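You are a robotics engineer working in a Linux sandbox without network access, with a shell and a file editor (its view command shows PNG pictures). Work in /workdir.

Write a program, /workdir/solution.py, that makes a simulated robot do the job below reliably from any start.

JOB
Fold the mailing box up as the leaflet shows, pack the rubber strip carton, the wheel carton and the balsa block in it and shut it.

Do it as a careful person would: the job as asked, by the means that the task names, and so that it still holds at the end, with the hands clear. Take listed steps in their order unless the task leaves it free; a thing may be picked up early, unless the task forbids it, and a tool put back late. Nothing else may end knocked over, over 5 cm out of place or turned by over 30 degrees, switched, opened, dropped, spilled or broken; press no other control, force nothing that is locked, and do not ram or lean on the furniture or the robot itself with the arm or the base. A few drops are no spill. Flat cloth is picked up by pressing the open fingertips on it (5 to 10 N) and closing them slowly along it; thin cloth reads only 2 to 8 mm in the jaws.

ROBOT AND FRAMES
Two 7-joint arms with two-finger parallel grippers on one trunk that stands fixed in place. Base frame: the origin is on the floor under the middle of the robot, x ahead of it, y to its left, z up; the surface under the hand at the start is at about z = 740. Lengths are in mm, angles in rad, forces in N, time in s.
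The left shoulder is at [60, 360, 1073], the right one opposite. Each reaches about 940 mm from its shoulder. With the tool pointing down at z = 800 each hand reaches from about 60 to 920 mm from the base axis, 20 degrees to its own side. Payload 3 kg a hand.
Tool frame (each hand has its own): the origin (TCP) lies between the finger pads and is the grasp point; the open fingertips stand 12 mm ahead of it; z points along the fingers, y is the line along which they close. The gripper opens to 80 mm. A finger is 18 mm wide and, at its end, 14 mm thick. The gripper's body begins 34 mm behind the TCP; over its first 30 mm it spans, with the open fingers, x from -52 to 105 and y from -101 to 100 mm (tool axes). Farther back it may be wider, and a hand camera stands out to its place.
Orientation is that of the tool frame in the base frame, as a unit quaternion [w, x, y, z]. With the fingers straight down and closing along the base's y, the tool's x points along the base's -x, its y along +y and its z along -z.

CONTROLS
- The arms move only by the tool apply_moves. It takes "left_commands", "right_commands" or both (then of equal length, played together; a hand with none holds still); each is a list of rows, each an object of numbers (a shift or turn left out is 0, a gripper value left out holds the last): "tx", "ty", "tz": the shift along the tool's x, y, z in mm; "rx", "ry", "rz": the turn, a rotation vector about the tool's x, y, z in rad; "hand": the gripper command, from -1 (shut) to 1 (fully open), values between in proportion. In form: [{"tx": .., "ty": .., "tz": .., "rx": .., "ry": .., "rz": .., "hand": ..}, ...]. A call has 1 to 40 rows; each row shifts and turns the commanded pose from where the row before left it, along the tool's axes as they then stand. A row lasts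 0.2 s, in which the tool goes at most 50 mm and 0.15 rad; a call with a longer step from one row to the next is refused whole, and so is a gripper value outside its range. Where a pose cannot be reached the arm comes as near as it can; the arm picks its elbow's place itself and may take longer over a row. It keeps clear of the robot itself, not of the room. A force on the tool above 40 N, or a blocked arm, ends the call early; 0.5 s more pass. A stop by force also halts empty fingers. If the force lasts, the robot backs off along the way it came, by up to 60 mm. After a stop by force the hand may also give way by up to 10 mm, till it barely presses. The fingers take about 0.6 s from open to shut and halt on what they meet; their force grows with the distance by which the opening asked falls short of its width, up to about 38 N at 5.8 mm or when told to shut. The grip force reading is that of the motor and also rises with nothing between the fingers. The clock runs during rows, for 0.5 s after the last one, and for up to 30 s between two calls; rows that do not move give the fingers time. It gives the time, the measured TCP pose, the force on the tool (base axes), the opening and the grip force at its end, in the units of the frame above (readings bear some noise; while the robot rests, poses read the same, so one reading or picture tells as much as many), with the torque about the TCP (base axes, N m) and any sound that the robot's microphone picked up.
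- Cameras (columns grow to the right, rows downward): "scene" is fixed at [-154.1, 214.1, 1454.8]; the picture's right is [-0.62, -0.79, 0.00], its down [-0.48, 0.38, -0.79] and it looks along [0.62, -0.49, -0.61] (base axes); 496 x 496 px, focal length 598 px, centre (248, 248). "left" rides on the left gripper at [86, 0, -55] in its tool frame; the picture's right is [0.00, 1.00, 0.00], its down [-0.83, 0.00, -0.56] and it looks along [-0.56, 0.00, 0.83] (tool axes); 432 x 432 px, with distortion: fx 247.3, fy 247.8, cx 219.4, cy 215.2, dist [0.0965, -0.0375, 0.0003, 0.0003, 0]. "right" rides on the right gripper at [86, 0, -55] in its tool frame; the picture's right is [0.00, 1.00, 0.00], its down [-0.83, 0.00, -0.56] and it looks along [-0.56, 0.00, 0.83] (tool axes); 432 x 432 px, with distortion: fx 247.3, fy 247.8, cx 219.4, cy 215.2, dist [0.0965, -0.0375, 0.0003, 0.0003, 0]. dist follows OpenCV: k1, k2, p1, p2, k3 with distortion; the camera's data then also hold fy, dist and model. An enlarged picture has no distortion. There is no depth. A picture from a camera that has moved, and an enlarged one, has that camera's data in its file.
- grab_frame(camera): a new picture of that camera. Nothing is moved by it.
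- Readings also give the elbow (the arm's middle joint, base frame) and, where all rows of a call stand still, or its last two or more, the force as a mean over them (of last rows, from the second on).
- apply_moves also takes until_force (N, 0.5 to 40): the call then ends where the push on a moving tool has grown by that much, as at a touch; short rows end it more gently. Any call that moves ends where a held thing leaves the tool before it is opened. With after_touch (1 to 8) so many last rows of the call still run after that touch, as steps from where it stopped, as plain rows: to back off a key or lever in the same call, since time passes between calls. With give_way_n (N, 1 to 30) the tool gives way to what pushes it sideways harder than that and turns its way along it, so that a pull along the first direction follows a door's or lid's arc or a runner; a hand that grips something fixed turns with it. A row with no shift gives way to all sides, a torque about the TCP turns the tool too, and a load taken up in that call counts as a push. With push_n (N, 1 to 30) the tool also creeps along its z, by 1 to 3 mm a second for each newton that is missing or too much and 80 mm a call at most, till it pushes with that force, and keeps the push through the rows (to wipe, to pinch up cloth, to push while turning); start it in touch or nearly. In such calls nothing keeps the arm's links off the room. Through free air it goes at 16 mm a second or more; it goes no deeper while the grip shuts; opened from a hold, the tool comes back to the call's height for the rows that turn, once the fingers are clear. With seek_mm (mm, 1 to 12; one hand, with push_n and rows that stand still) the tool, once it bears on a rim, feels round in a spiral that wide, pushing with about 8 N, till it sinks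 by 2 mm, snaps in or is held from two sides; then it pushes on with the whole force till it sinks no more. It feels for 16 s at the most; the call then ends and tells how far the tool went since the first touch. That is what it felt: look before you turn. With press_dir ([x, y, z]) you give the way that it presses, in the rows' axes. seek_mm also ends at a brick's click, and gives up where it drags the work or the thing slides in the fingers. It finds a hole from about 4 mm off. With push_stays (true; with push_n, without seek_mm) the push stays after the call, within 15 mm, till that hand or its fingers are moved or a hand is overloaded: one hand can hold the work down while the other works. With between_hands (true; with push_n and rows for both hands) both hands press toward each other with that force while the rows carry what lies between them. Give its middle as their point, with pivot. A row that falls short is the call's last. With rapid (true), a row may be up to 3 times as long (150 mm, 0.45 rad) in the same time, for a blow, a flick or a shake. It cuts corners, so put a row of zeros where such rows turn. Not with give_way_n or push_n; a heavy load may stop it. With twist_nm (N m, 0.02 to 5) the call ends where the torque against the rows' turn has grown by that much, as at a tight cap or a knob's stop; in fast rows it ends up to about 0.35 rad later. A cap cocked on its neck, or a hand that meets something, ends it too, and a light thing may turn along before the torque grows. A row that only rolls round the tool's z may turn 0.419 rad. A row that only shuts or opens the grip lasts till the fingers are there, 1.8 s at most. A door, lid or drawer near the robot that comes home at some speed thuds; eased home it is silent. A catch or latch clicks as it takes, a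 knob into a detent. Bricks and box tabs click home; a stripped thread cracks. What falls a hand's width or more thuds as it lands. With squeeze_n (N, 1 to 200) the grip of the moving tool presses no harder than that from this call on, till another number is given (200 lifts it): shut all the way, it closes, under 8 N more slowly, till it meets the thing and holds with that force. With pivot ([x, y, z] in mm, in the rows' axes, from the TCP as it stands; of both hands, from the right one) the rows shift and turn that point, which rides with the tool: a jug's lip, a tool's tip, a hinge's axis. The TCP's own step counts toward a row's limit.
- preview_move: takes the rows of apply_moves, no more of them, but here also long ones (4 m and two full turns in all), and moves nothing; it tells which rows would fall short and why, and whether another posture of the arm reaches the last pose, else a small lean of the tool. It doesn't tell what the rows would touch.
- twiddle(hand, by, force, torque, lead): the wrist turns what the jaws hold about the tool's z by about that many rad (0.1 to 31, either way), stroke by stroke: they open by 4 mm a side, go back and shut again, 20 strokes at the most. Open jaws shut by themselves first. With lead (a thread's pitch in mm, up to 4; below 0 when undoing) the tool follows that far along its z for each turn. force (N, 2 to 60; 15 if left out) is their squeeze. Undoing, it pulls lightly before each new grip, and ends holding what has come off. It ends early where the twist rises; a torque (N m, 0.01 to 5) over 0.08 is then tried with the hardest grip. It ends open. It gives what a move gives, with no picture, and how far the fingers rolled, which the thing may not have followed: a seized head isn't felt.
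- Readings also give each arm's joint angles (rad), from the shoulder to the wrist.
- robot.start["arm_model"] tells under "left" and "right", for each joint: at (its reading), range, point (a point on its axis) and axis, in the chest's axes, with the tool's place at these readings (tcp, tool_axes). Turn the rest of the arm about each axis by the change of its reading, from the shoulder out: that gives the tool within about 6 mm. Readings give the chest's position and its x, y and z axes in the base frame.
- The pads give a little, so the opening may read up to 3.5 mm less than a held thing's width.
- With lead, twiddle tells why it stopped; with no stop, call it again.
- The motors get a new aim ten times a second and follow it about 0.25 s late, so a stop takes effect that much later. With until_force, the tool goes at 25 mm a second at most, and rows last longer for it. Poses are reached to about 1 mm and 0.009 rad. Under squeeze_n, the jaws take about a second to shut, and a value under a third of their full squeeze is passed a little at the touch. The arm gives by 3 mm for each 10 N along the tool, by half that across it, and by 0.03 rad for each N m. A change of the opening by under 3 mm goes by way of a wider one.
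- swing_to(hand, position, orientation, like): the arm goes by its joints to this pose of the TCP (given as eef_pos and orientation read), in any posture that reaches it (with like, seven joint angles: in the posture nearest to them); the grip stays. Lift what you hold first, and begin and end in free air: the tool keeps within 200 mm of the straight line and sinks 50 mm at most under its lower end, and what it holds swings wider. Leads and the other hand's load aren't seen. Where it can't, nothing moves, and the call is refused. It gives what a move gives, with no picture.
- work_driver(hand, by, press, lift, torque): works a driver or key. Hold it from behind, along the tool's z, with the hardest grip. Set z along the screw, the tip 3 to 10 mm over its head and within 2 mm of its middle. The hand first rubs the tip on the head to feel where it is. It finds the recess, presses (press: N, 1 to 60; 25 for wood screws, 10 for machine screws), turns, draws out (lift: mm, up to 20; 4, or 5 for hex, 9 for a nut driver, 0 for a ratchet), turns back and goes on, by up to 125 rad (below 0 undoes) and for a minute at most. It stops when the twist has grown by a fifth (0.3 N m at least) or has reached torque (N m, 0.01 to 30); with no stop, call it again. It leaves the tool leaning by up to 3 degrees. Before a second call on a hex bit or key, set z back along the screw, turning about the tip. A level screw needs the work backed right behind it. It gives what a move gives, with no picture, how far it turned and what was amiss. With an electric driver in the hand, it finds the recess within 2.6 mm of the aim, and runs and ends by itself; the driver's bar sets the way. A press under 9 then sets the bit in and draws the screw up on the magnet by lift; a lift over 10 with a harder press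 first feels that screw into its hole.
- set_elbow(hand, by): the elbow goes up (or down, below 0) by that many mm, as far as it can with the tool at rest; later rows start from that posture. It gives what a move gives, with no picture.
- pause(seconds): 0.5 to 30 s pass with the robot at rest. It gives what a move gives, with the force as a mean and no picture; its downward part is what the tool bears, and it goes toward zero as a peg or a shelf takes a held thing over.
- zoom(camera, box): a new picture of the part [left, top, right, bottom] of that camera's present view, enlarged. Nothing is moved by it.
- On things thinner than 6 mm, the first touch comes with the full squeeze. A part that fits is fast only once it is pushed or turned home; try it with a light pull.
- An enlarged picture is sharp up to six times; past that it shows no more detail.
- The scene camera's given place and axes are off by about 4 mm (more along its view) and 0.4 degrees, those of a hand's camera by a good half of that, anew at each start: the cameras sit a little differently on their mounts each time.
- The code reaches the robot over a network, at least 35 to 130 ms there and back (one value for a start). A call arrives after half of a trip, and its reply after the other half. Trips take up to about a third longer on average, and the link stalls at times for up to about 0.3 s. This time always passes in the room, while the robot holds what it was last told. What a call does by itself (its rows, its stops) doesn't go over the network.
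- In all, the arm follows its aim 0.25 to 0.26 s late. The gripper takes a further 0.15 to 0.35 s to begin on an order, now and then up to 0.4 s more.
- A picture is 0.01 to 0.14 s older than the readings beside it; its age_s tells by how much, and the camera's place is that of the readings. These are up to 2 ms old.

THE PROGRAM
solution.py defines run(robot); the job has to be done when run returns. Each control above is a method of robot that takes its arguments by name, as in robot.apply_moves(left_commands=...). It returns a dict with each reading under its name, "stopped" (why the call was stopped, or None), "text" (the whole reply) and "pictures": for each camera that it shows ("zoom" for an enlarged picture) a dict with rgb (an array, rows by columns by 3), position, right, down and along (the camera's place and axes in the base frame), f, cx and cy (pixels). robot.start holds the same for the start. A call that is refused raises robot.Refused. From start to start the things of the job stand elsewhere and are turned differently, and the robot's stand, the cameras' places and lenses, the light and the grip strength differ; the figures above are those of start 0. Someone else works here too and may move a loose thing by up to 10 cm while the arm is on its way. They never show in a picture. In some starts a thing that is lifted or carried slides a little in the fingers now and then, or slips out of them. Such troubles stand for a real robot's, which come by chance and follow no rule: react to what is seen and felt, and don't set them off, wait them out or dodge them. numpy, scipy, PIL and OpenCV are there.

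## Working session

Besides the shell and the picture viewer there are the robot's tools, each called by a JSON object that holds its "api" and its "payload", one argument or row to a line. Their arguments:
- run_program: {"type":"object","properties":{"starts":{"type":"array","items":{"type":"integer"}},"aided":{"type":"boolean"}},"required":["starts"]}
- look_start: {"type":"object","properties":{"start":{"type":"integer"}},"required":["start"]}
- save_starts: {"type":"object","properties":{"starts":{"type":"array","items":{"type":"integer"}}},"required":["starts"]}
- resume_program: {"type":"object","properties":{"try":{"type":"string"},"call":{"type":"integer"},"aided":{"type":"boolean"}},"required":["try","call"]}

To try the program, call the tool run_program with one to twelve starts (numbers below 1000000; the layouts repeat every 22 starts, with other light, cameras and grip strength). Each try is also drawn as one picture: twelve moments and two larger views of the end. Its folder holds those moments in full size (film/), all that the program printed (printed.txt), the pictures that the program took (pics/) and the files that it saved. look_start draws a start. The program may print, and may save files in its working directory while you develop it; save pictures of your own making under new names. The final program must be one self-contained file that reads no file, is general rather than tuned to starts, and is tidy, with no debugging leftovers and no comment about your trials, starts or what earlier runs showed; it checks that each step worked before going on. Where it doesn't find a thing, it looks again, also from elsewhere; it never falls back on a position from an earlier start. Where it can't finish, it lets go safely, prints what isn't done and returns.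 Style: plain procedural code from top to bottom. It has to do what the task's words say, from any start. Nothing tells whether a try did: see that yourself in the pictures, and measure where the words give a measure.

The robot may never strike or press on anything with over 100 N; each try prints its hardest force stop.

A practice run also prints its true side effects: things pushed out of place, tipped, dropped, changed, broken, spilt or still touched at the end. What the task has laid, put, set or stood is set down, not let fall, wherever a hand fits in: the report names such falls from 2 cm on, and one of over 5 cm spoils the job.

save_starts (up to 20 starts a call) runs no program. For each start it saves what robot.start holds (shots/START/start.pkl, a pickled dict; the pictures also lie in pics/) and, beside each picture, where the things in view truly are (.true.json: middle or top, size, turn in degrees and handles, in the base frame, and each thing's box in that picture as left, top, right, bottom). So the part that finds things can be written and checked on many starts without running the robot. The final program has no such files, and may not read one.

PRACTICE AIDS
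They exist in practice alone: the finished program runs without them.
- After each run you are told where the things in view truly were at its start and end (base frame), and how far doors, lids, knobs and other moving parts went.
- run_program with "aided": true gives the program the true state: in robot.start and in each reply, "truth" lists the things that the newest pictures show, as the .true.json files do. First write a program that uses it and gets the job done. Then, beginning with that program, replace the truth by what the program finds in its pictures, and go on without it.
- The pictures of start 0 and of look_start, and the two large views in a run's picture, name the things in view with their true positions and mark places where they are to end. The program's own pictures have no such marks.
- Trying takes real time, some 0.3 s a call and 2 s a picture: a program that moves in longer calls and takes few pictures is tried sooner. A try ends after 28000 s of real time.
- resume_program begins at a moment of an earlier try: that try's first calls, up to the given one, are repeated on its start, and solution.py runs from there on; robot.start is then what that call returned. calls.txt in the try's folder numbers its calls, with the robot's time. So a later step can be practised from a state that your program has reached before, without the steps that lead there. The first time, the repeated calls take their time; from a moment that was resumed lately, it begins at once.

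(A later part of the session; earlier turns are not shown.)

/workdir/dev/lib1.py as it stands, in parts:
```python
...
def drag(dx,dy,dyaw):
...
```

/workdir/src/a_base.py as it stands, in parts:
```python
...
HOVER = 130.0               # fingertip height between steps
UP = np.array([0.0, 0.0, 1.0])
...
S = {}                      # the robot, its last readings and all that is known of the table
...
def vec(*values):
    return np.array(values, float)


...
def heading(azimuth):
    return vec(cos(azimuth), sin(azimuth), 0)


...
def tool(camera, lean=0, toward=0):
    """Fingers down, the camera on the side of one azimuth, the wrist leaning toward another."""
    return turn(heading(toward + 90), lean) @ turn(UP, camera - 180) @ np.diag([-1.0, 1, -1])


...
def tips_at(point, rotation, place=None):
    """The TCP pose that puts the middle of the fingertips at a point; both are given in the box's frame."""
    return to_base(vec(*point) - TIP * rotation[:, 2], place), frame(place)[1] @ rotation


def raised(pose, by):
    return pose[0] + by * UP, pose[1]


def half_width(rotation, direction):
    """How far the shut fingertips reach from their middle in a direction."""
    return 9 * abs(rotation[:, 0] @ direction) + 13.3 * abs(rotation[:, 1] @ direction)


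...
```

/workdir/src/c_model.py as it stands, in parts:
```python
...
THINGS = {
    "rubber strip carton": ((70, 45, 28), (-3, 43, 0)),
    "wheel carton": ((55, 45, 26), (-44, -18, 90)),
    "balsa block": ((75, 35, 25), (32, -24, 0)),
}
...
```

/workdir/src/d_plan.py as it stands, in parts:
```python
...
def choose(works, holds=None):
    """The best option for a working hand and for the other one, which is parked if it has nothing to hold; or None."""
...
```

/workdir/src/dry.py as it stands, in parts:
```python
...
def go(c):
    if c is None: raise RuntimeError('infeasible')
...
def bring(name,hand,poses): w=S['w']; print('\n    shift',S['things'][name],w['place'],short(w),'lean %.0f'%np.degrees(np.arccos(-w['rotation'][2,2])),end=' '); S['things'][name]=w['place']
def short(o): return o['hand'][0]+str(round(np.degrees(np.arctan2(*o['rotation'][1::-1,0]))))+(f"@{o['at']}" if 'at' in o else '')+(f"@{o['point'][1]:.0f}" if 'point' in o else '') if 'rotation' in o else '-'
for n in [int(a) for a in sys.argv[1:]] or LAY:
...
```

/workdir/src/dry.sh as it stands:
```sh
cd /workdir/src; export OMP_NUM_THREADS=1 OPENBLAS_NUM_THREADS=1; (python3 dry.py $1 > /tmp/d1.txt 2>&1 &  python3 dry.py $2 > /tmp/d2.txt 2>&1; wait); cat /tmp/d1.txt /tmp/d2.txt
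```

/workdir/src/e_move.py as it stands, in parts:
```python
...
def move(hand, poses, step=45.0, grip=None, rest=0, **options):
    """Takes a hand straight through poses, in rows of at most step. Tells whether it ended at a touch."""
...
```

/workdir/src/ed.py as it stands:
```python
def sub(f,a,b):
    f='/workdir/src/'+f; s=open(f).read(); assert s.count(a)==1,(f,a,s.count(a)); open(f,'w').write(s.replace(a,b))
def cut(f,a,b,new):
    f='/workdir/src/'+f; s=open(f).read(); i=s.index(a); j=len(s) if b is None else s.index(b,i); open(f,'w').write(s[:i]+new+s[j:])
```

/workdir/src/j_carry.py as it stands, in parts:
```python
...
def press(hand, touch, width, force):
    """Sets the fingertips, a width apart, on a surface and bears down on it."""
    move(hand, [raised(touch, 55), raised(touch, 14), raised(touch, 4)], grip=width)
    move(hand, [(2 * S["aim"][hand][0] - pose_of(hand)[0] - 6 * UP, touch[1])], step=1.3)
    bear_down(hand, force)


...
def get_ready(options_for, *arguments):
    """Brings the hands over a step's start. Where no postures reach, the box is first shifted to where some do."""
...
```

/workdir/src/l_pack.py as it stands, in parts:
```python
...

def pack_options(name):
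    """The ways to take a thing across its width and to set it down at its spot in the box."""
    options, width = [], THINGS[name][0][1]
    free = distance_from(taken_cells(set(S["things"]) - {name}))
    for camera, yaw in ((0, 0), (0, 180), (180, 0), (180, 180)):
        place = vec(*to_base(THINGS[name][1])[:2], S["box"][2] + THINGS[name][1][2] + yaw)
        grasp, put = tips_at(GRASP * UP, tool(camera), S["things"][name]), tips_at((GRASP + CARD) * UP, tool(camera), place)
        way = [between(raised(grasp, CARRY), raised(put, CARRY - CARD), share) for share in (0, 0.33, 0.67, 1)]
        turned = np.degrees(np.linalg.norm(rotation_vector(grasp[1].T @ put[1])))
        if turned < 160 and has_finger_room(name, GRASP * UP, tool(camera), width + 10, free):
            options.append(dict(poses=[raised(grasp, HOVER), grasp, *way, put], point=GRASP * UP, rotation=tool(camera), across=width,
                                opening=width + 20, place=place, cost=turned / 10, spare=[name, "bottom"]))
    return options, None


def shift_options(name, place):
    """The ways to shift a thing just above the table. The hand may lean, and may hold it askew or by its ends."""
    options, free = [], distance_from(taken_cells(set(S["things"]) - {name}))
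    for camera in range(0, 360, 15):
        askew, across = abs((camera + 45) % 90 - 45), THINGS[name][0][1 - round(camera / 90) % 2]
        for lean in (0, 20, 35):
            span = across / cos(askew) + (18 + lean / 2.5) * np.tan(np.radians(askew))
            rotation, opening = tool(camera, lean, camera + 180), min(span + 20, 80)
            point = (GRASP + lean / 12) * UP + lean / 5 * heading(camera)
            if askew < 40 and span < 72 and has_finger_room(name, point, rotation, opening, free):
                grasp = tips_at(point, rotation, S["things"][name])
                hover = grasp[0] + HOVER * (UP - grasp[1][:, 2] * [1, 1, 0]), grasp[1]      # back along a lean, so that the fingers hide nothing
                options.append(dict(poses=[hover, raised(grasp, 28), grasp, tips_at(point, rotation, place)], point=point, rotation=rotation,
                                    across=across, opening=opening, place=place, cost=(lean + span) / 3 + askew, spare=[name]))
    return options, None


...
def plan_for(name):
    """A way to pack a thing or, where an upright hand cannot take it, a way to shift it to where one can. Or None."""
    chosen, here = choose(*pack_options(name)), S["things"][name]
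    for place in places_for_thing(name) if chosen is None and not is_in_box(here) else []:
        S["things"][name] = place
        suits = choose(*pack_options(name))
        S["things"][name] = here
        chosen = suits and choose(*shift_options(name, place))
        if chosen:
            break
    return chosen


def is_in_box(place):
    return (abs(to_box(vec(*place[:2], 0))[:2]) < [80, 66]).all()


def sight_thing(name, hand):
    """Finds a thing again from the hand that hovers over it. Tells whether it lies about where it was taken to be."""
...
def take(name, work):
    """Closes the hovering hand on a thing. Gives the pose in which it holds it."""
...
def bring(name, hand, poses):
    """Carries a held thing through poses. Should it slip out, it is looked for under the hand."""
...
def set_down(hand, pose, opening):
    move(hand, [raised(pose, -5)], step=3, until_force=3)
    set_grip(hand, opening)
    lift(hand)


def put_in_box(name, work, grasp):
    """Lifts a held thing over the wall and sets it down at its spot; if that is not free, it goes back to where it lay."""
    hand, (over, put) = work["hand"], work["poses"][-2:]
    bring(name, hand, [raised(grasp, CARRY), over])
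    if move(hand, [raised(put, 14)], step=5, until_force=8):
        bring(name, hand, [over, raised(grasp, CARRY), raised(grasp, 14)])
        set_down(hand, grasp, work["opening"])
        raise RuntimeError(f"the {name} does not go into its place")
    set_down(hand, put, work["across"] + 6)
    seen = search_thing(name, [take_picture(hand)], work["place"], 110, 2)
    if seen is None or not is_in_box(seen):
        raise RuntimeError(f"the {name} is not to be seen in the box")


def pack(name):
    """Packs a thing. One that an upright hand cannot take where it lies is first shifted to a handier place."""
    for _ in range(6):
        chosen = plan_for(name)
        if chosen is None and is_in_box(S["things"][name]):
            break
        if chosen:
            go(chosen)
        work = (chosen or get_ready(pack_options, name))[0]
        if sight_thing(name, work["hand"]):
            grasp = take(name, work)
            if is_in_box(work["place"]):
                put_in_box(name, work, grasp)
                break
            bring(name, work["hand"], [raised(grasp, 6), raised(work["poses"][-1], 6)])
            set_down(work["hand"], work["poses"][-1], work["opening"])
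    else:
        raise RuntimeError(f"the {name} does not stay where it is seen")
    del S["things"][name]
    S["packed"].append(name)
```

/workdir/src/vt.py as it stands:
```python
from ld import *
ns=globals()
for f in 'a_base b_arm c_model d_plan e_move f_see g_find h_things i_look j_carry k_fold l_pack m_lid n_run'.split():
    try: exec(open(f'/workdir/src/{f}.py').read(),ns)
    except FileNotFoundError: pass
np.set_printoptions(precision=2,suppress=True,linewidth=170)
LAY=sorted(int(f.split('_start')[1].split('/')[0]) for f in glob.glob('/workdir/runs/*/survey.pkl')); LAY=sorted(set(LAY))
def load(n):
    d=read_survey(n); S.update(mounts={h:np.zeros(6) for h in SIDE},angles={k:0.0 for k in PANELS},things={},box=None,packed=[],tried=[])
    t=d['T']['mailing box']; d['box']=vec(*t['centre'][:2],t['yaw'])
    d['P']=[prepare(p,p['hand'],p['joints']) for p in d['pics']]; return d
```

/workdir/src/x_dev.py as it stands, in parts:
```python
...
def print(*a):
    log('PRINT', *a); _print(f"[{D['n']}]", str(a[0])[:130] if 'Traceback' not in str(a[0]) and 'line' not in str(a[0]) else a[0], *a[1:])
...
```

```bash
cd /workdir; for s in 36 39 41; do echo "## $s"; grep "=====\|PRINT\|STOP" runs/067_start$s/log.txt | cut -c1-150 | tail -14; done; tail -30 solution.py | cut -c1-200
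```

```text
## 36
[188 361s] ===== 4 fold in the right front ear
[206 407s] ===== 5 fold in the left back ear
[226 456s] ===== 6 fold in the right back ear
[230 466s] PRINT fold in the right back ear: the box is not where it was
[237 482s] PRINT fold in the right back ear: the box is not where it was
[261 540s] ===== 7 roll in the front wall
[265 549s] PRINT roll in the front wall: the box is not where it was
[272 565s] PRINT roll in the front wall: the box is not where it was
[281 582s] PRINT roll in the front wall: the box is not where it was
[288 598s] PRINT roll in the front wall: the box is not where it was
[297 620s] PRINT roll in the front wall: the box is not where it was
[306 637s] PRINT roll in the front wall: the box is not where it was
[315 661s] PRINT roll in the front wall: the box is not where it was
[318 670s] PRINT Not done: roll in the front wall, pack the rubber strip carton, pack the wheel carton, pack the balsa block, crease the left wing, cr
## 39
[173 381s] PRINT fold in the right back ear: the box is not where it was
[187 410s] STOP apply_moves stopped in row 20 (right hand): the force on the tool passed its limit at 40 N (the readings are from after th
[187 410s] PRINT fold in the right back ear: the left hand did not get through: stopped in row 20 (right hand): the force on the tool passed its limit
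[216 472s] ===== 7 roll in the front wall
[258 542s] PRINT roll in the front wall: the front wall slips off the fingers
[294 606s] ===== 8 pack the rubber strip carton
[294 606s] PRINT pack the rubber strip carton: no posture of the arms reaches there
[297 629s] PRINT pack the rubber strip carton: no posture of the arms reaches there
[300 654s] PRINT pack the rubber strip carton: no posture of the arms reaches there
[303 675s] PRINT pack the rubber strip carton: no posture of the arms reaches there
[306 696s] PRINT pack the rubber strip carton: no posture of the arms reaches there
[309 718s] PRINT pack the rubber strip carton: no posture of the arms reaches there
[312 741s] PRINT pack the rubber strip carton: no posture of the arms reaches there
[313 759s] PRINT Not done: pack the rubber strip carton, pack the wheel carton, pack the balsa block, crease the left wing, crease the right wing, cre
## 41
[50 109s] ===== 2 fold up the right side
[81 165s] ===== 3 fold in the left front ear
[99 208s] ===== 4 fold in the right front ear
[117 250s] ===== 5 fold in the left back ear
[134 292s] ===== 6 fold in the right back ear
[145 313s] PRINT fold in the right back ear: the left hand did not get through: out of reach
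[146 314s] PRINT fold in the right back ear: the left hand did not get through: out of reach
[147 314s] PRINT fold in the right back ear: the left hand did not get through: out of reach
[148 315s] PRINT fold in the right back ear: the left hand did not get through: out of reach
[149 316s] PRINT fold in the right back ear: the left hand did not get through: out of reach
[150 317s] PRINT fold in the right back ear: the left hand did not get through: out of reach
[151 318s] PRINT fold in the right back ear: the left hand did not get through: out of reach
[152 318s] PRINT withdraw the hands: the left hand did not get through: out of reach
[152 318s] PRINT Not done: fold in the right back ear, roll in the front wall, pack the rubber strip carton, pack the wheel carton, pack the balsa blo
import re
def raw(a,b): return np.linalg.norm(a[:,None]-b[None],axis=-1)-BALLS[:,4,None]-BALLS[:,4]
def _run(robot):
    global BALLS_APART
    BALLS_APART=BALLS[:,4,None]+BALLS[:,4]
    S.update(robot=robot, readings=dict(robot.start), clicks=0, box=None, things={}, packed=[], tried=[],failures=0,
             angles=dict.fromkeys(PANELS, 0.0), mounts={hand: np.zeros(6) for hand in SIDE}, clutter=[(275, np.zeros(MAP_SHAPE))])
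    S["aim"] = {hand: pose_of(hand) for hand in SIDE}
    survey(); D['verbose']=False; out=[]
    for q in PAIRS:
        opts=[]
        for h,j in zip(SIDE,(vec(*q[:7]),vec(*q[7:]))):
            F=link_frames(h,j)[7]; opts.append(dict(hand=h,joints=j,poses=[(F[:3,3],F[:3,:3])]))
        if min(room_gap(balls_of(o['hand'],o['joints'])[None]) for o in opts)<20: continue
        try: go(opts)
        except RuntimeError: continue
        for h in SIDE:
            still=balls_of(OTHER[h],joints_of(OTHER[h])); P,R=pose_of(h)
            for d in [UP,-UP]+[heading(a) for a in range(0,360,60)]:
                j=joints_of(h); path=[]
                for k in range(1,31):
                    j,ok=joints_for(h,(P+4*k*d,R),j); path.append(j)
                    if not ok or raw(balls_of(h,j),still).min()<-25: break
                if raw(balls_of(h,j),still).min()>25: continue
                t=4*d@R
                txt=call('preview_move',**{h+'_commands':[dict(tx=t[0],ty=t[1],tz=t[2])]*len(path)})['text']
                m=re.search(r'\(row (\d+): the arm would meet the other',txt)
                if m or 'fall short' not in txt: out.append((h,path,joints_of(OTHER[h]),int(m[1]) if m else None))
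    pickle.dump(out,open('probe.pkl','wb')); print(len(out))
```

```bash
cd /workdir; for s in 23 29 ; do echo "## $s"; grep "=====\|PRINT\|STOP" runs/067_start$s/log.txt | cut -c1-150 | sed -n '/pack the rubber/,$p' | head -24; done; ls runs/067_start23; cat src/../src/ld.py
```

```text
## 23
[316 613s] ===== 8 pack the rubber strip carton
[334 644s] STOP apply_moves stopped in row 8 (right hand): the force on the tool changed by as much as was asked; the commanded pose now l
[337 646s] ===== 9 pack the wheel carton
[345 661s] PRINT pack the wheel carton: the wheel carton has moved
[359 691s] PRINT pack the wheel carton: the wheel carton has moved
[371 718s] STOP apply_moves stopped in row 8 (right hand): the force on the tool changed by as much as was asked; the commanded pose now l
[374 721s] ===== 10 pack the balsa block
[382 738s] STOP apply_moves stopped in row 8 (right hand): the force on the tool changed by as much as was asked; the commanded pose now l
[385 740s] ===== 11 crease the left wing
[416 795s] ===== 12 crease the right wing
[460 870s] ===== 13 crease the flap
[502 947s] ===== 14 shut the lid
[531 1015s] PRINT shut the lid: the lid does not stay shut
[544 1046s] PRINT shut the lid: the left hand did not get through: out of reach
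[545 1047s] PRINT shut the lid: the left hand did not get through: out of reach
[546 1048s] PRINT shut the lid: the left hand did not get through: out of reach
[548 1050s] PRINT shut the lid: the left hand did not get through: out of reach
[549 1051s] PRINT shut the lid: the left hand did not get through: out of reach
[550 1051s] PRINT shut the lid: the left hand did not get through: out of reach
[551 1052s] PRINT withdraw the hands: the left hand did not get through: out of reach
[551 1052s] PRINT Not done: shut the lid
## 29
[194 398s] ===== 8 pack the rubber strip carton
[202 415s] PRINT pack the rubber strip carton: the rubber strip carton is not between the fingers
[211 438s] PRINT pack the rubber strip carton: the rubber strip carton has moved
[227 477s] STOP apply_moves stopped in row 8 (left hand): the force on the tool changed by as much as was asked; the commanded pose now li
[230 480s] ===== 9 pack the wheel carton
[241 503s] PRINT pack the wheel carton: the wheel carton has moved
[251 529s] STOP apply_moves stopped in row 13 (left hand): the force on the tool passed its limit at 40 N (the readings are from after the
[251 529s] PRINT pack the wheel carton: the left hand did not get through: stopped in row 13 (left hand): the force on the tool passed its limit at 40
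[260 552s] PRINT pack the wheel carton: the wheel carton has moved
[273 584s] STOP apply_moves stopped in row 8 (right hand): the force on the tool changed by as much as was asked; the commanded pose now l
[276 587s] PRINT pack the wheel carton: the wheel carton does not lie in the box
[281 601s] PRINT pack the wheel carton: the wheel carton has moved
[286 619s] PRINT pack the wheel carton: the wheel carton has moved
[296 644s] PRINT pack the wheel carton: the wheel carton is not where it was
[297 649s] PRINT Not done: pack the wheel carton, pack the balsa block, crease the left wing, crease the right wing, crease the flap, shut the lid
calls.txt
film
film.png
log.txt
pics
pics.pkl
printed.txt
solution.py
state01.pkl
state02.pkl
state03.pkl
state04.pkl
state05.pkl
state06.pkl
state07.pkl
state08.pkl
state09.pkl
state10.pkl
state11.pkl
state12.pkl
state13.pkl
state14.pkl
state15.pkl
survey.pkl
import pickle,glob,numpy as np,cv2
def read_survey(n):
    f=sorted(glob.glob(f'/workdir/runs/*_start{n}/survey.pkl'))[-1]; return pickle.load(open(f,'rb'))
def save(rows,f='/tmp/a.png',scale=1):
    W=max(sum(i.shape[1] for i in r) for r in rows)
    im=np.vstack([np.pad(np.hstack(r),((0,0),(0,W-sum(i.shape[1] for i in r)),(0,0))) for r in rows])
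    cv2.imwrite(f,cv2.resize(im,None,fx=scale,fy=scale,interpolation=cv2.INTER_AREA if scale<1 else cv2.INTER_CUBIC)[...,::-1])
```

```bash
cd /workdir/src; ./lg 067_start23 344 362 171 | cut -c1-150; ./lg 067_start29 240 256 171| cut -c1-150; grep -n -A32 "^def drag_options\|^def draw_nearer\|^def drag" ../runs/067_start23/solution.py | cut -c1-190 | head -80
```

```text
344 r [125.5 -157.8 138.9] F [-0.1 -0.2 -0.3] w 6.4 | o [-0.2 0.5 -0.2] | LS90 RS90 LF90 RF90 LB94 RB94 FW89 WT80 IW99 | [0.7 0.4] yaw 0.3
345 thing wheel carton [835. -169. 336.] score 0.61 err [0. 1.] 1
345 PRINT pack the wheel carton: the wheel carton has moved
345 go l90@0,120 r-
349 fit True (146, 147) moved [0.1 -1. -0.1] [0.6 1.4] yaw 0.4
349 go r30 l-
352 thing wheel carton [837. -169. 336.] score 0.83 err [2. 1.] 1
353 r [273.5 -216.1 34.7] F [-0.9 0.2 0.] w 6.4 | o [0.3 -0.5 0.5] | | [0.6 1.4] yaw 0.4
354 r [272.2 -215.8 29.5] F [-2.1 -0.2 5.5] w 6.4 | o [0.6 -0.9 -1.1] | | [0.6 1.4] yaw 0.4
355 r [271.8 -215.8 29.5] F [1.4 -0.8 4.7] w 6.2 | o [0.4 -0.1 0.] | | [0.6 1.4] yaw 0.4
356 r [271.8 -215.8 29.5] F [-2.3 -0.9 6.8] w 6.2 | o [0.3 0.4 0.9] | | [0.6 1.4] yaw 0.4
357 r [166.5 -155.2 29.3] F [3. -0.5 8.3] w 6.6 | o [1.2 -0. -0.2] | | [0.6 1.4] yaw 0.4
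358 r [126.1 -177.5 138.3] F [0.2 -0.1 -0.7] w 6.2 | o [-0.7 0.2 -0.4] | | [0.6 1.4] yaw 0.4
359 thing wheel carton [764. -129. 328.] score 0.81 err [2. -1.] -1
359 PRINT pack the wheel carton: the wheel carton has moved
359 go l0@0,120 r-
362 fit True (180, 183) moved [-0.6 0.2 -0.1] [1.2 1.2] yaw 0.5
362 go r0 l-
240 r [129.5 -60.4 139.1] F [0.8 -0.1 0.1] w 6.5 | o [0.6 -0.5 -0.1] | LS89 RS90 LF90 RF90 LB95 RB93 FW89 WT81 IW98 | [0.8 -2.9] yaw -0.0
241 thing wheel carton [815. 19. 136.] score 0.70 err [-1. 0.] 1
241 PRINT pack the wheel carton: the wheel carton has moved
241 go l90@0,120 r-
244 fit True (146, 147) moved [2. -3.2 -0.2] [0.6 0.9] yaw 0.1
244 go l-30 r-
246 thing wheel carton [815. 19. 136.] score 0.86 err [-1. 0.] 1
247 l [191.9 -183.4 33.3] F [-0.6 0.2 -0.1] w 6.7 | o [-0. 0.1 0.6] | | [0.6 0.9] yaw 0.1
248 l [191. -182.6 29.6] F [0.5 -0.2 2.1] w 6.7 | o [-0.2 1. 0.2] | | [0.6 0.9] yaw 0.1
249 l [191.2 -182.9 29.4] F [-0.6 2.5 5.5] w 6.7 | o [-0.4 0.1 0.4] | | [0.6 0.9] yaw 0.1
250 l [191.2 -183.1 29.4] F [1.4 -2. 5.6] w 6.7 | o [0.5 0.7 0.2] | | [0.6 0.9] yaw 0.1
251 STOP apply_moves stopped in row 13 (left hand): the force on the tool passed its limit at 40 N (the readings are from after the
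251 l [61.6 -175.5 29.4] F [0.1 0.4 0.7] w 6.6 | o [0.2 -0. 0.] | | [0.6 0.9] yaw 0.1
251 PRINT pack the wheel carton: the left hand did not get through: stopped in row 13 (left hand): the force on the tool passed its limit at 40 N (the
252 l [61.7 -174.9 131.5] F [0.6 0. -0.4] w 6.7 | o [-0. 0.4 -0.6] | | [0.6 0.9] yaw 0.1
252 go r0@0,120 l-
256 fit True (182, 183) moved [-0.7 2.4 0.1] [-0. -1.5] yaw 0.0
256 go l0 r-
1308:def drag_options(name, place):
1309-    """The ways to slide a thing to a place with the fingertips on its top. The hand may lean to reach far."""
1310-    options, shift = [], vec(*(place - S["things"][name])[:2], 0)
1311-    for toward in range(0, 360, 30):
1312-        for lean in (0, 25, 45) if cos(toward) < -0.4 else (0,):
1313-            rotation = tool(toward + 180, lean, toward)
1314-            point = (THINGS[name][0][2] + half_width(rotation, UP)) * UP - 5 * shift / np.linalg.norm(shift) - 8 * (lean > 0) * heading(toward)
1315-            touch = tips_at(point, rotation, (*S["things"][name][:2], 0))
1316-            hover = touch[0] + 110 * (UP - rotation[:, 2] * [1, 1, 0]), rotation        # back along a lean, so that the fingers hide nothing
1317-            options.append(dict(poses=[hover, raised(touch, 55), touch, (touch[0] + shift, rotation)], rotation=rotation, cost=lean / 2, spare=[name]))
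1318-    return options, None
1319-
1320-
1321-def places_for_thing(name):
1322-    """Places to which a thing can slide without touching anything, the handiest first."""
1323-    now = S["things"][name]
1324-    places = now + np.stack(np.meshgrid(np.arange(-240, 241, 15), np.arange(-240, 241, 15), [0]), -1).reshape(-1, 3)
1325-    free = distance_from(taken_cells(set(S["things"]) - {name}) | draw_box(S["box"]))
1326-    rim = to_base(vec(*[(x, y, 0) for x in (-0.5, 0, 0.5) for y in (-0.5, 0, 0.5)]) * THINGS[name][0], (0, 0, now[2]))[:, :2]
1327-    least = np.minimum(map_at(free, now[:2] + rim) - 3, 8)
1328-    for share in np.linspace(1, 0.1, 10):
1329-        places = places[(map_at(free, (now + share * (places - now))[:, None, :2] + rim) >= least).all(1)]
1330-    places = places[map_at(S["table"], places) > 48]
1331-    reach = np.min([np.hypot(places[:, 0] - 60, places[:, 1] - 360 * side) for side in SIDE.values()], 0)
1332-    cost = np.linalg.norm(places - now, axis=1) + 3 * np.maximum(reach - 720, 0)
1333-    return best_places(places, cost + 3 * np.maximum(80 - map_at(free, places), 0) + 2 * np.maximum(150 - map_at(S["clutter"][-1][1], places), 0), now)
1334-
1335-
1336-def sight_thing(name, hand):
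1337-    """Finds a thing again from the hand that hovers over it. Gives how far it lies from where it was taken to be."""
1338-    before = S["things"][name]
1339-    place = search_thing(name, [take_picture(hand)], before, 160, 2)
1340-    if place is None:
--
1350:def drag(name, chosen, place):
1351-    """Slides a thing to a place."""
1352-    go(chosen)
1353-    hand, (touch, end) = chosen[0]["hand"], chosen[0]["poses"][-2:]
1354-    off = sight_thing(name, hand)
1355-    press(hand, (touch[0] + off, touch[1]), 6, 8)
1356-    S["things"][name] = vec(*place[:2], S["things"][name][2])
1357-    move(hand, [(S["aim"][hand][0] + end[0] - touch[0] - off, end[1])], step=12)
1358-    move(hand, [raised(S["aim"][hand], 15), (chosen[0]["poses"][0][0] + end[0] - touch[0], end[1])])
1359-    sight_thing(name, hand)
1360-
1361-
1362-def is_in_box(name):
1363-    corners = to_base(vec((1, 1, 0), (1, -1, 0), (-1, -1, 0), (-1, 1, 0)) * THINGS[name][0] / 2, S["things"][name])
1364-    return (abs(to_box(corners)[:, :2] - [0, 3]) < [96, 76]).all()
1365-
1366-
1367-def transfer(name, work):
1368-    """Takes the thing under the hovering hand and sets it down at its spot in the box."""
1369-    hand, put, width = work["hand"], work["poses"][-1], THINGS[name][0][1]
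1370-    sight_thing(name, hand)
1371-    grasp = tips_at(GRASP * UP, work["rotation"], S["things"][name])
1372-    move(hand, [raised(grasp, 28)], grip=width + 20)
1373-    if move(hand, [grasp], step=5, until_force=5):
1374-        raise RuntimeError(f"the fingers met something beside the {name}")
1375-    set_grip(hand, 0)
1376-    if abs(width_of(hand) - width + 1.5) > 4:
1377-        raise RuntimeError(f"the {name} is not between the fingers")
1378-    try:
1379-        move(hand, [raised(grasp, CARRY), work["poses"][-2]], step=30)
1380-        move(hand, [raised(put, 16)], step=15)
1381-    finally:
1382-        S["things"][name] = vec(*pose_of(hand)[0][:2], S["things"][name][2])
```

```bash
cd /workdir/src; ./lg 067_start29 256 262 171| cut -c1-150; grep -n "thing wheel" ../runs/067_start29/log.txt | cut -c1-120; grep -l "tips.* 29\.[0-9]\] F" ../runs/0[56]*/log.txt; grep -A12 "pack the" ../runs/067_start25/log.txt | cut -c1-140 | grep -v "   \." | head -30
```

```text
256 fit True (182, 183) moved [-0.7 2.4 0.1] [-0. -1.5] yaw 0.0
256 go l0 r-
260 thing wheel carton [735. -20. 144.] score 0.37 err [-2. -1.] 2
260 PRINT pack the wheel carton: the wheel carton has moved
260 go r90@0,120 l-
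9:[16 28s] thing wheel carton [844. -44. 136.] score 0.47 err [-2. -2.] 2
13:[18 38s] thing wheel carton [844. -44. 136.] score 0.41 err [-2. -2.] 2
228:[234 491s] thing wheel carton [844. -42. 136.] score 0.85 err [-2.  0.] 2
235:[241 503s] thing wheel carton [815.  19. 136.] score 0.70 err [-1.  0.] 1
240:[246 520s] thing wheel carton [815.  19. 136.] score 0.86 err [-1.  0.] 1
252:[260 552s] thing wheel carton [735. -20. 144.] score 0.37 err [-2. -1.] 2
257:[267 573s] thing wheel carton [735. -20. 144.] score 0.71 err [-2. -1.] 2
267:[276 587s] thing wheel carton [563.   11.2  32. ] score 0.28 err [ 25.  -37.8] -88
271:[279 596s] thing wheel carton [557.   65.2 104. ] score 0.18 err [19.  16.2] -16
273:[281 601s] thing wheel carton [561.   51.2 136. ] score 0.19 err [23.   2.2] 16
277:[283 609s] thing wheel carton [555.   61.2 112. ] score 0.19 err [17.  12.2] -8
279:[286 619s] thing wheel carton [565.   35.2 116. ] score 0.23 err [ 27.  -13.8] -4
283:[288 623s] thing wheel carton [555.   65.2 104. ] score 0.25 err [17.  16.2] -16
285:[292 634s] thing wheel carton None score 0.10 
287:[296 644s] thing wheel carton [556.  60.  88.] score 0.15 err [18. 11.] -32
../runs/058_start0/log.txt
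../runs/058_start13/log.txt
../runs/058_start15/log.txt
../runs/058_start2/log.txt
../runs/058_start20/log.txt
../runs/058_start21/log.txt
../runs/067_start23/log.txt
../runs/067_start25/log.txt
../runs/067_start27/log.txt
../runs/067_start28/log.txt
../runs/067_start29/log.txt
../runs/067_start30/log.txt
../runs/067_start32/log.txt
../runs/067_start36/log.txt
../runs/067_start39/log.txt
../runs/067_start40/log.txt
../runs/067_start41/log.txt
[226 465s] ===== 8 pack the rubber strip carton
[226 465s] go r180 l-
[230 474s] thing rubber strip carton [ 708. -108.   88.] score 0.69 err [-2.  1.] 0
[236 487s] STOP apply_moves stopped in row 8 (right hand): the force on the tool changed by as much as was asked; the commanded pose now l
[239 489s] thing rubber strip carton [512.7 174.4  32. ] score 0.72 err [8.7 5.4] 1
[239 489s] done pack the rubber strip carton cpu 4 LS89 RS90 LF90 RF90 LB94 RB93 FW89 WT80 IW99 box off [0.5 0.2] yaw -0.5 z 0 tilt 0
[239 489s] ===== 9 pack the wheel carton
[239 489s] go l180 r-
[242 501s] thing wheel carton [ 554. -148.  256.] score 0.57 err [1. 0.] 2
[248 513s] STOP apply_moves stopped in row 8 (left hand): the force on the tool changed by as much as was asked; the commanded pose now li
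[251 516s] thing wheel carton [522.9 120.2 124. ] score 0.66 err [22.9 26.2] 4
[251 516s] done pack the wheel carton cpu 4 LS89 RS90 LF90 RF90 LB94 RB93 FW89 WT80 IW99 box off [-0.9 -0.1] yaw -0.5 z 0 tilt 0
[251 516s] ===== 10 pack the balsa block
[251 516s] go l0 r-
[253 520s] thing balsa block [398. -10.  40.] score 0.51 err [1. 0.] 2
[259 530s] STOP apply_moves stopped in row 8 (left hand): the force on the tool changed by as much as was asked; the commanded pose now li
[262 533s] thing balsa block None score 0.02 
[262 533s] done pack the balsa block cpu 2 LS89 RS90 LF90 RF90 LB94 RB93 FW89 WT80 IW99 box off [-0.9 -0.1] yaw -0.5 z 0 tilt 0
[262 533s] ===== 11 crease the left wing
[262 533s] go r-90@181 l90@58,255
[267 542s] fit True (96, 102) moved [-1.2 -0.7 -0.6] box off [ 0.5 -0.1] yaw 0.0 z 0 tilt 0
```

```bash
cd /workdir/src; cat > /tmp/e.py <<'E'
exec(open('ed.py').read())
sub('l_pack.py','''                hover = grasp[0] + HOVER * (UP - grasp[1][:, 2] * [1, 1, 0]), grasp[1]      # back along a lean, so that the fingers hide nothing
                options.append(dict(poses=[hover, raised(grasp, 28), grasp, tips_at(point, rotation, place)], point=point, rotation=rotation,
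                                    across=across, opening=opening, place=place, cost=(lean + span) / 3 + askew, spare=[name]))
    return options, None
''','''                options.append(dict(poses=[*way_down(grasp), tips_at(point, rotation, place)], point=point, rotation=rotation,
                                    across=across, opening=opening, place=place, cost=(lean + span) / 3 + askew, spare=[name]))
    return options, None


def drag_options(name, place):
    """The ways to draw a thing a short way toward a place by its top, where no grasp reaches it."""
    options, way = [], vec(*(place - S["things"][name])[:2], 0)
    way *= 45 / np.linalg.norm(way)
    for toward in range(120, 241, 10):
        for lean, nearer in ((25, 0), (42, 0), (42, 12)):
            rotation = tool(toward + 180, lean, toward)
            point = (THINGS[name][0][2] + half_width(rotation, UP)) * UP - way / 9 + nearer * heading(toward)
            touch = tips_at(point, rotation, (*S["things"][name][:2], 0))
            options.append(dict(poses=[*way_down(touch), (touch[0] + way, rotation)], point=point, rotation=rotation, way=way,
                                cost=lean / 3 + nearer, spare=[name]))
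    return options, None
''')
sub('l_pack.py','''def pack_options(name):''','''def way_down(pose):
    """Poses that lead down to a pose. A leaning hand hovers farther back, so that its fingers hide nothing."""
    return [(pose[0] + HOVER * (UP - pose[1][:, 2] * [1, 1, 0]), pose[1]), raised(pose, 28), pose]


def pack_options(name):''')
sub('l_pack.py','''        chosen = suits and choose(*shift_options(name, place))
''','''        chosen = suits and (choose(*shift_options(name, place)) or choose(*drag_options(name, place)))
''')
sub('l_pack.py','''def put_in_box(''','''def drag(name, work):
    """Draws a thing along with the fingertips pressed lightly on its top. It lags a little behind them."""
    hand, place = work["hand"], S["things"][name]
    press(hand, tips_at(work["point"], work["rotation"], (*place[:2], 0)), 6, 7)
    S["things"][name] = place + 0.7 * work["way"]
    move(hand, [(S["aim"][hand][0] + work["way"], S["aim"][hand][1])], step=6)
    move(hand, way_down(S["aim"][hand])[1::-1])


def put_in_box(''')
cut('l_pack.py','''    for _ in range(6):
        chosen = plan_for''','''    else:
        raise RuntimeError(f"the {name} does not stay where''','''    for _ in range(9):
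        chosen = plan_for(name)
        if chosen is None and is_in_box(S["things"][name]):
            break
        if chosen:
            go(chosen)
        work = (chosen or get_ready(pack_options, name))[0]
        if not sight_thing(name, work["hand"]):
            continue
        if "way" in work:
            drag(name, work)
        elif is_in_box(work["place"]):
            put_in_box(name, work, take(name, work))
            break
        else:
            bring(name, work["hand"], [raised(take(name, work), 6), raised(work["poses"][-1], 6)])
            set_down(work["hand"], work["poses"][-1], work["opening"])
''')
sub('dry.py','''def short(o)''','''def drag(name,w): print('\\n    drag',S['things'][name],w['way'],short(w),'lean %.0f'%np.degrees(np.arccos(-w['rotation'][2,2])),end=' '); S['things'][name]=S['things'][name]+0.7*w['way']
def short(o)''')
E
python3 /tmp/e.py; cat ed.py; sh dry.sh "17 14" "21 19"
```

```text
def sub(f,a,b):
    f='/workdir/src/'+f; s=open(f).read(); assert s.count(a)==1,(f,a,s.count(a)); open(f,'w').write(s.replace(a,b))
def cut(f,a,b,new):
    f='/workdir/src/'+f; s=open(f).read(); i=s.index(a); j=len(s) if b is None else s.index(b,i); open(f,'w').write(s[:i]+new+s[j:])

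== 17 [615. 152.  84.] ls r90@62 l-90@-58 | rs l90@62 r-90@-52 | lfe r180 l-90@148 | 
    carry l -1 [525. 120.   0.] rfe r-90 l90@148 | lbe l90 r-90@-60 | rbe l90 r-90@-60 | fw r180@-25 l90@50 | 
    drag [898. 109. 123.] [-45.   0.   0.] l10@0 lean 42 
    shift [866.5 109.  123. ] [731.5 109.  123. ] l-90@-7 lean 35 ru | wh | 
    shift [818. -98. -44.] [ 743. -128.  -44.] r0@0 lean 20 ba | 
    carry l -1 [555.  60.  10.] lw r-90@181 l90@245 | 
    carry l -1 [540.  60.  30.] rw l90@243 r-90@152 | 
    carry l -1 [615. -15.  30.] cf l0@58 r180@185 | sl l90@125 r-90@25 | 25 s

== 14 [584. 175.  35.] ls r-90@-62 l90@52 | 
    carry l -1 [525. 150.  20.] rs l180@62 r-90@-58 | lfe r-90 l90@148 | rfe r0 l90@148 | lbe l90 r-90@-60 | rbe l90 r-90@-60 | fw r180@-25 l90@50 | 
    shift [860.  87. 169.] [740. 102. 169.] l-165@-2 lean 35 ru | 
    shift [805. -58. -33.] [700. -28. -33.] r0@0 lean 35 wh | ba | lw r-90@181 l90@245 | 
    carry l -1 [585.  75.  40.] rw l90@243 r-90@152 | cf l0@58 r180@185 | sl l90@125 r-90@25 | 15 s

== 21 [531. 131.  30.] ls r-90@-62 l90@52 | rs l180@62 r-90@-58 | lfe r-90 l90@148 | rfe r180 l90@148 | lbe l90 r-90@-60 | 
    carry l -1 [510.  90.  30.] rbe l90 r-90@-60 | fw r180@-25 l90@50 | 
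    drag [ 876.  113. -149.] [-42.29 -15.38   0.  ] l30@2 lean 42 
    shift [ 846.4   102.24 -149.  ] [ 711.4    57.24 -149.  ] l-180@0 lean 35 ru | 
    shift [803. -33. 125.] [713.  57. 125.] r-90@-4 lean 20 wh | ba | lw r-90@181 l90@255 | rw l90@243 r-90@152 | 
    carry l -1 [600. -15.  40.] cf l0@58 r180@185 | sl l90@125 r-90@25 | 19 s

== 19 [595.  86.  78.] ls r-90@-62 l90@58 | rs l90@62 r-90@-52 | lfe r90 l90@148 | rfe l90 r-90@245 | lbe r-90 l90@245 | rbe l90 r-90@-60 | 
    carry l -1 [555.  60.   0.] fw r0@25 l90@50 | 
    shift [860. 123.  51.] [740. 138.  51.] l-15@-2 lean 35 ru | 
    shift [ 892. -113. -139.] [ 727.  -83. -139.] r150@3 lean 35 wh | ba | lw r-90@181 l90@245 | 
    carry l -1 [570.  45.  20.] rw l90@243 r-90@152 | 
    carry l -1 [600.   0.  30.] cf l0@58 r180@185 | sl l90@125 r-90@25 | 16 s
```

```bash
cd /workdir/src; ./mkd
```

```text
(no output)
```

{"api": "run_program", "payload": {
  "starts": [39,43,23,29,30,28,32,36,41,25,27,24],
  "aided": true
}}

```text
start 39: the program ran to its end; ended at 964 s after 488 calls; force stops 0; side effects: none; picture: runs/072_start39/film.png
truly, at the start (base frame, mm): mailing box middle [615.0, 152.0, 741.0], turned 84.0 degrees; rubber strip carton middle [898.0, 109.0, 754.0], turned 123.0 degrees; mailing box inside top [613.0, 152.0, 743.0], turned 84.0 degrees; wheel carton middle [690.0, -63.0, 753.0], turned -153.0 degrees; balsa block middle [818.0, -98.0, 752.0], turned -44.0 degrees; mailing box left side middle [602.0, 34.0, 741.0], turned to 0.0 degrees (shut 90.0, open 0.0); mailing box left front ear middle [705.0, 22.0, 741.0], turned to -0.0 degrees (shut 90.0, open 0.0); mailing box right back ear middle [528.0, 281.0, 741.0], turned to 0.0 degrees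 (shut 90.0, open 0.0); mailing box right lid wing middle [427.0, 283.0, 741.0], turned to 0.0 degrees (shut 90.0, open 0.0); mailing box left back ear middle [501.0, 45.0, 741.0], turned to 0.0 degrees (shut 90.0, open 0.0); mailing box back wall middle [514.0, 163.0, 741.0], turned to -0.0 degrees (shut 90.0, open 0.0); mailing box lid middle [418.0, 174.0, 741.0], turned to 0.0 degrees (shut 90.0, open 0.0); mailing box right side middle [628.0, 271.0, 741.0], turned to 0.0 degrees (shut 90.0, open 0.0); mailing box lid flap middle [326.0, 184.0, 741.0], turned to 0.0 degrees (shut 90.0, open 0.0); polishing cloth middle [887.0, -260.0, 754.0], its own corners [[756.0, -287.0, 755.0], [836.0, -330.0, 741.0], [983.0, -194.0, 741.0], [866.0, -156.0, 741.0]], 38% lying open; mailing box left lid wing middle [403.0, 66.0, 741.0], turned to 0.0 degrees (shut 90.0, open 0.0)
truly, at the end (base frame, mm): mailing box middle [596.0, 11.0, 741.0], turned 35.0 degrees; rubber strip carton middle [570.0, 44.0, 757.0], turned -147.0 degrees; mailing box inside top [595.0, 13.0, 743.0], turned 35.0 degrees; wheel carton middle [570.0, -32.0, 756.0], turned -56.0 degrees; balsa block middle [637.0, 5.0, 755.0], turned 34.0 degrees; wing strut middle [415.0, 627.0, 775.0], turned -45.0 degrees; tail fin middle [444.0, 605.0, 770.0], turned -45.0 degrees; wing strut middle [390.0, 653.0, 775.0], turned -45.0 degrees; thumb nut middle [391.0, 564.0, 751.0], turned 135.0 degrees; propeller unit middle [326.0, 538.0, 771.0], turned -45.0 degrees; wing pylon middle [351.0, 603.0, 756.0], turned -45.0 degrees; fuselage middle [278.0, 703.0, 797.0], turned -45.0 degrees
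truly, parts that move: mailing box left side turns from 90 (shut) to 0 (open) degrees: 0 at the start, 0 to 142.6 on the way, 89.8 at the end; mailing box left front ear turns from 90 (shut) to 0 (open) degrees: -0 at the start, -18.4 to 149.2 on the way, 89.6 at the end; mailing box right back ear turns from 90 (shut) to 0 (open) degrees: 0 at the start, -17.6 to 159.7 on the way, 88.6 at the end; mailing box right lid wing turns from 90 (shut) to 0 (open) degrees: 0 at the start, 0 to 169.1 on the way, 100.7 at the end; mailing box left back ear turns from 90 (shut) to 0 (open) degrees: 0 at the start, -18.4 to 161.9 on the way, 88.5 at the end; mailing box back wall turns from 90 (shut) to 0 (open) degrees: -0 at the start, -0.1 to 89.5 on the way, 50.9 at the end; mailing box lid turns from 90 (shut) to 0 (open) degrees: 0 at the start, -0.2 to 87.1 on the way, 51.6 at the end; mailing box right side turns from 90 (shut) to 0 (open) degrees: 0 at the start, 0 to 142.3 on the way, 89.9 at the end
[455] shut the lid: the lid does not stay shut
[461] shut the lid: the box is not to be seen
[466] shut the lid: the box is not to be seen
[471] shut the lid: the box is not to be seen
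[477] shut the lid: the box is not to be seen
[482] shut the lid: the box is not to be seen
[487] shut the lid: the box is not to be seen
[488] Not done: shut the lid
t 963.5 LS90 RS90 LF90 RF90 LB88 RB89 FW89 WT81 IW98 BW51 LID52 LW101 RW101 FL48

start 43: the program ran to its end; ended at 712 s after 359 calls; force stops 0; side effects: none; picture: runs/072_start43/film.png
truly, at the start (base frame, mm): mailing box middle [531.0, 131.0, 741.0], turned 30.0 degrees; rubber strip carton middle [876.0, 113.0, 754.0], turned -149.0 degrees; mailing box inside top [530.0, 132.0, 743.0], turned 30.0 degrees; wheel carton middle [803.0, -33.0, 753.0], turned 125.0 degrees; balsa block middle [746.0, -63.0, 752.0], turned 138.0 degrees; box leaflet middle [749.0, 411.0, 873.0], turned -62.0 degrees; mailing box right lid wing middle [525.0, 360.0, 741.0], turned to 0.0 degrees (shut 90.0, open 0.0); mailing box right back ear middle [584.0, 278.0, 741.0], turned to 0.0 degrees (shut 90.0, open 0.0); mailing box lid middle [432.0, 303.0, 741.0], turned to 0.0 degrees (shut 90.0, open 0.0); mailing box back wall middle [480.0, 219.0, 741.0], turned to -0.0 degrees (shut 90.0, open 0.0); mailing box inner wall middle [607.0, -2.0, 741.0], turned to 0.0 degrees (shut 90.0, open 0.0); mailing box right side middle [634.0, 190.0, 741.0], turned to 0.0 degrees (shut 90.0, open 0.0); mailing box left front ear middle [480.0, -19.0, 741.0], turned to -0.0 degrees (shut 90.0, open 0.0); mailing box lid flap middle [386.0, 382.0, 741.0], turned to 0.0 degrees (shut 90.0, open 0.0); mailing box wall top middle [595.0, 20.0, 741.0], turned to -0.0 degrees (shut 90.0, open 0.0); mailing box front wall middle [582.0, 43.0, 741.0], turned to -0.0 degrees (shut 90.0, open 0.0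)
truly, at the end (base frame, mm): mailing box middle [430.0, 155.0, 741.0], turned 24.0 degrees; rubber strip carton middle [415.0, 194.0, 757.0], turned -155.0 degrees; mailing box inside top [429.0, 157.0, 743.0], turned 24.0 degrees; wheel carton middle [397.0, 124.0, 756.0], turned 116.0 degrees; balsa block middle [468.0, 146.0, 755.0], turned -156.0 degrees; wing strut middle [415.0, 627.0, 775.0], turned -45.0 degrees; tail fin middle [444.0, 605.0, 770.0], turned -45.0 degrees; wing strut middle [390.0, 653.0, 775.0], turned -45.0 degrees; thumb nut middle [391.0, 564.0, 751.0], turned 135.0 degrees; propeller unit middle [326.0, 538.0, 771.0], turned -45.0 degrees; wing pylon middle [351.0, 603.0, 756.0], turned -45.0 degrees; fuselage middle [278.0, 703.0, 797.0], turned -45.0 degrees; mailing box right lid wing middle [446.0, 384.0, 742.0], turned to 0.9 degrees (shut 90.0, open 0.0); mailing box lid flap middle [309.0, 419.0, 741.0], turned to -0.0 degrees (shut 90.0, open 0.0)
truly, parts that move: mailing box right lid wing turns from 90 (shut) to 0 (open) degrees: 0 at the start, 0 to 1.1 on the way, 0.9 at the end; mailing box right back ear turns from 90 (shut) to 0 (open) degrees: 0 at the start, -12.7 to 160.5 on the way, 95 at the end; mailing box lid turns from 90 (shut) to 0 (open) degrees: 0 at the start, -0.2 to 0.1 on the way, -0 at the end; mailing box back wall turns from 90 (shut) to 0 (open) degrees: -0 at the start, -0.1 to 0.4 on the way, 0 at the end; mailing box inner wall turns from 90 (shut) to 0 (open) degrees: 0 at the start, -1.5 to 109 on the way, 93.2 at the end; mailing box right side turns from 90 (shut) to 0 (open) degrees: 0 at the start, 0 to 140.5 on the way, 89.7 at the end; mailing box left front ear turns from 90 (shut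) to 0 (open) degrees: -0 at the start, -19.2 to 152.8 on the way, 89.6 at the end; mailing box lid flap turns from 90 (shut) to 0 (open) degrees: 0 at the start, 0 to 0 on the way, -0 at the end
[289] pack the wheel carton: the wheel carton does not go into its place
[315] pack the balsa block: the right hand did not get through: stopped in row 16 (right hand): the held thing left the tool; the comman
[340] crease the left wing: no posture of the arms reaches there
[342] crease the left wing: no posture of the arms reaches there
[346] crease the left wing: no posture of the arms reaches there
[350] crease the left wing: no posture of the arms reaches there
[354] crease the left wing: no posture of the arms reaches there
[358] crease the left wing: no posture of the arms reaches there
[358] crease the left wing: no safe way for the arms
[359] Not done: crease the left wing, crease the right wing, crease the flap, shut the lid
t 711.7 LS89 RS90 LF90 RF90 LB95 RB95 FW89 WT86 IW93

start 23: the program ran to its end; ended at 901 s after 487 calls; force stops 1, the hardest at 40 N; side effects: none; picture: runs/072_start23/film.png
truly, at the start (base frame, mm): mailing box middle [621.0, 83.0, 741.0], turned 15.0 degrees; rubber strip carton middle [818.0, -62.0, 754.0], turned 15.0 degrees; mailing box inside top [620.0, 85.0, 743.0], turned 15.0 degrees; wheel carton middle [897.0, -212.0, 753.0], turned -26.0 degrees; balsa block middle [766.0, -232.0, 752.0], turned 70.0 degrees; mailing box left lid wing middle [462.0, 248.0, 741.0], turned to 0.0 degrees (shut 90.0, open 0.0); mailing box left back ear middle [479.0, 149.0, 741.0], turned to 0.0 degrees (shut 90.0, open 0.0); mailing box lid middle [568.0, 275.0, 741.0], turned to 0.0 degrees (shut 90.0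, open 0.0); mailing box back wall middle [594.0, 182.0, 741.0], turned to -0.0 degrees (shut 90.0, open 0.0); mailing box lid flap middle [543.0, 363.0, 741.0], turned to 0.0 degrees (shut 90.0, open 0.0); mailing box left side middle [506.0, 52.0, 741.0], turned to 0.0 degrees (shut 90.0, open 0.0); mailing box right lid wing middle [672.0, 306.0, 741.0], turned to 0.0 degrees (shut 90.0, open 0.0); mailing box right back ear middle [708.0, 213.0, 741.0], turned to 0.0 degrees (shut 90.0, open 0.0); propeller unit middle [397.0, 467.0, 771.0], turned -45.0 degrees; mailing box left front ear middle [534.0, -49.0, 741.0], turned to -0.0 degrees (shut 90.0, open 0.0); thumb nut middle [462.0, 493.0, 751.0], turned 135.0 degrees
truly, at the end (base frame, mm): mailing box middle [597.0, 10.0, 741.0], turned 33.0 degrees; rubber strip carton middle [570.0, 42.0, 757.0], turned 33.0 degrees; mailing box inside top [596.0, 11.0, 743.0], turned 33.0 degrees; wheel carton middle [571.0, -33.0, 756.0], turned -56.0 degrees; balsa block middle [641.0, 3.0, 755.0], turned 33.0 degrees; fuselage middle [349.0, 632.0, 797.0], turned -45.0 degrees; wing strut middle [460.0, 582.0, 775.0], turned -45.0 degrees; wing strut middle [486.0, 556.0, 775.0], turned -45.0 degrees; tail fin middle [515.0, 535.0, 770.0], turned -45.0 degrees; wing pylon middle [422.0, 532.0, 756.0], turned -45.0 degrees; propeller unit middle [397.0, 467.0, 771.0], turned -45.0 degrees; thumb nut middle [462.0, 493.0, 751.0], turned 135.0 degrees
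truly, parts that move: mailing box left lid wing turns from 90 (shut) to 0 (open) degrees: 0 at the start, 0 to 171.4 on the way, 99.6 at the end; mailing box left back ear turns from 90 (shut) to 0 (open) degrees: 0 at the start, -18.8 to 160.7 on the way, 88.3 at the end; mailing box lid turns from 90 (shut) to 0 (open) degrees: 0 at the start, -0.2 to 86.9 on the way, 51 at the end; mailing box back wall turns from 90 (shut) to 0 (open) degrees: -0 at the start, -0.1 to 90.1 on the way, 50.9 at the end; mailing box lid flap turns from 90 (shut) to 0 (open) degrees: 0 at the start, 0 to 101 on the way, 47.5 at the end; mailing box left side turns from 90 (shut) to 0 (open) degrees: 0 at the start, 0 to 142.7 on the way, 89.7 at the end; mailing box right lid wing turns from 90 (shut) to 0 (open) degrees: 0 at the start, 0 to 170.7 on the way, 101.7 at the end; mailing box right back ear turns from 90 (shut) to 0 (open) degrees: 0 at the start, -9.2 to 158.4 on the way, 88.7 at the end
[130] fold in the right front ear: the right hand did not get through: stopped in row 21 (left hand): the force on the tool passed its l
[457] shut the lid: the lid does not stay shut
[463] shut the lid: the box is not to be seen
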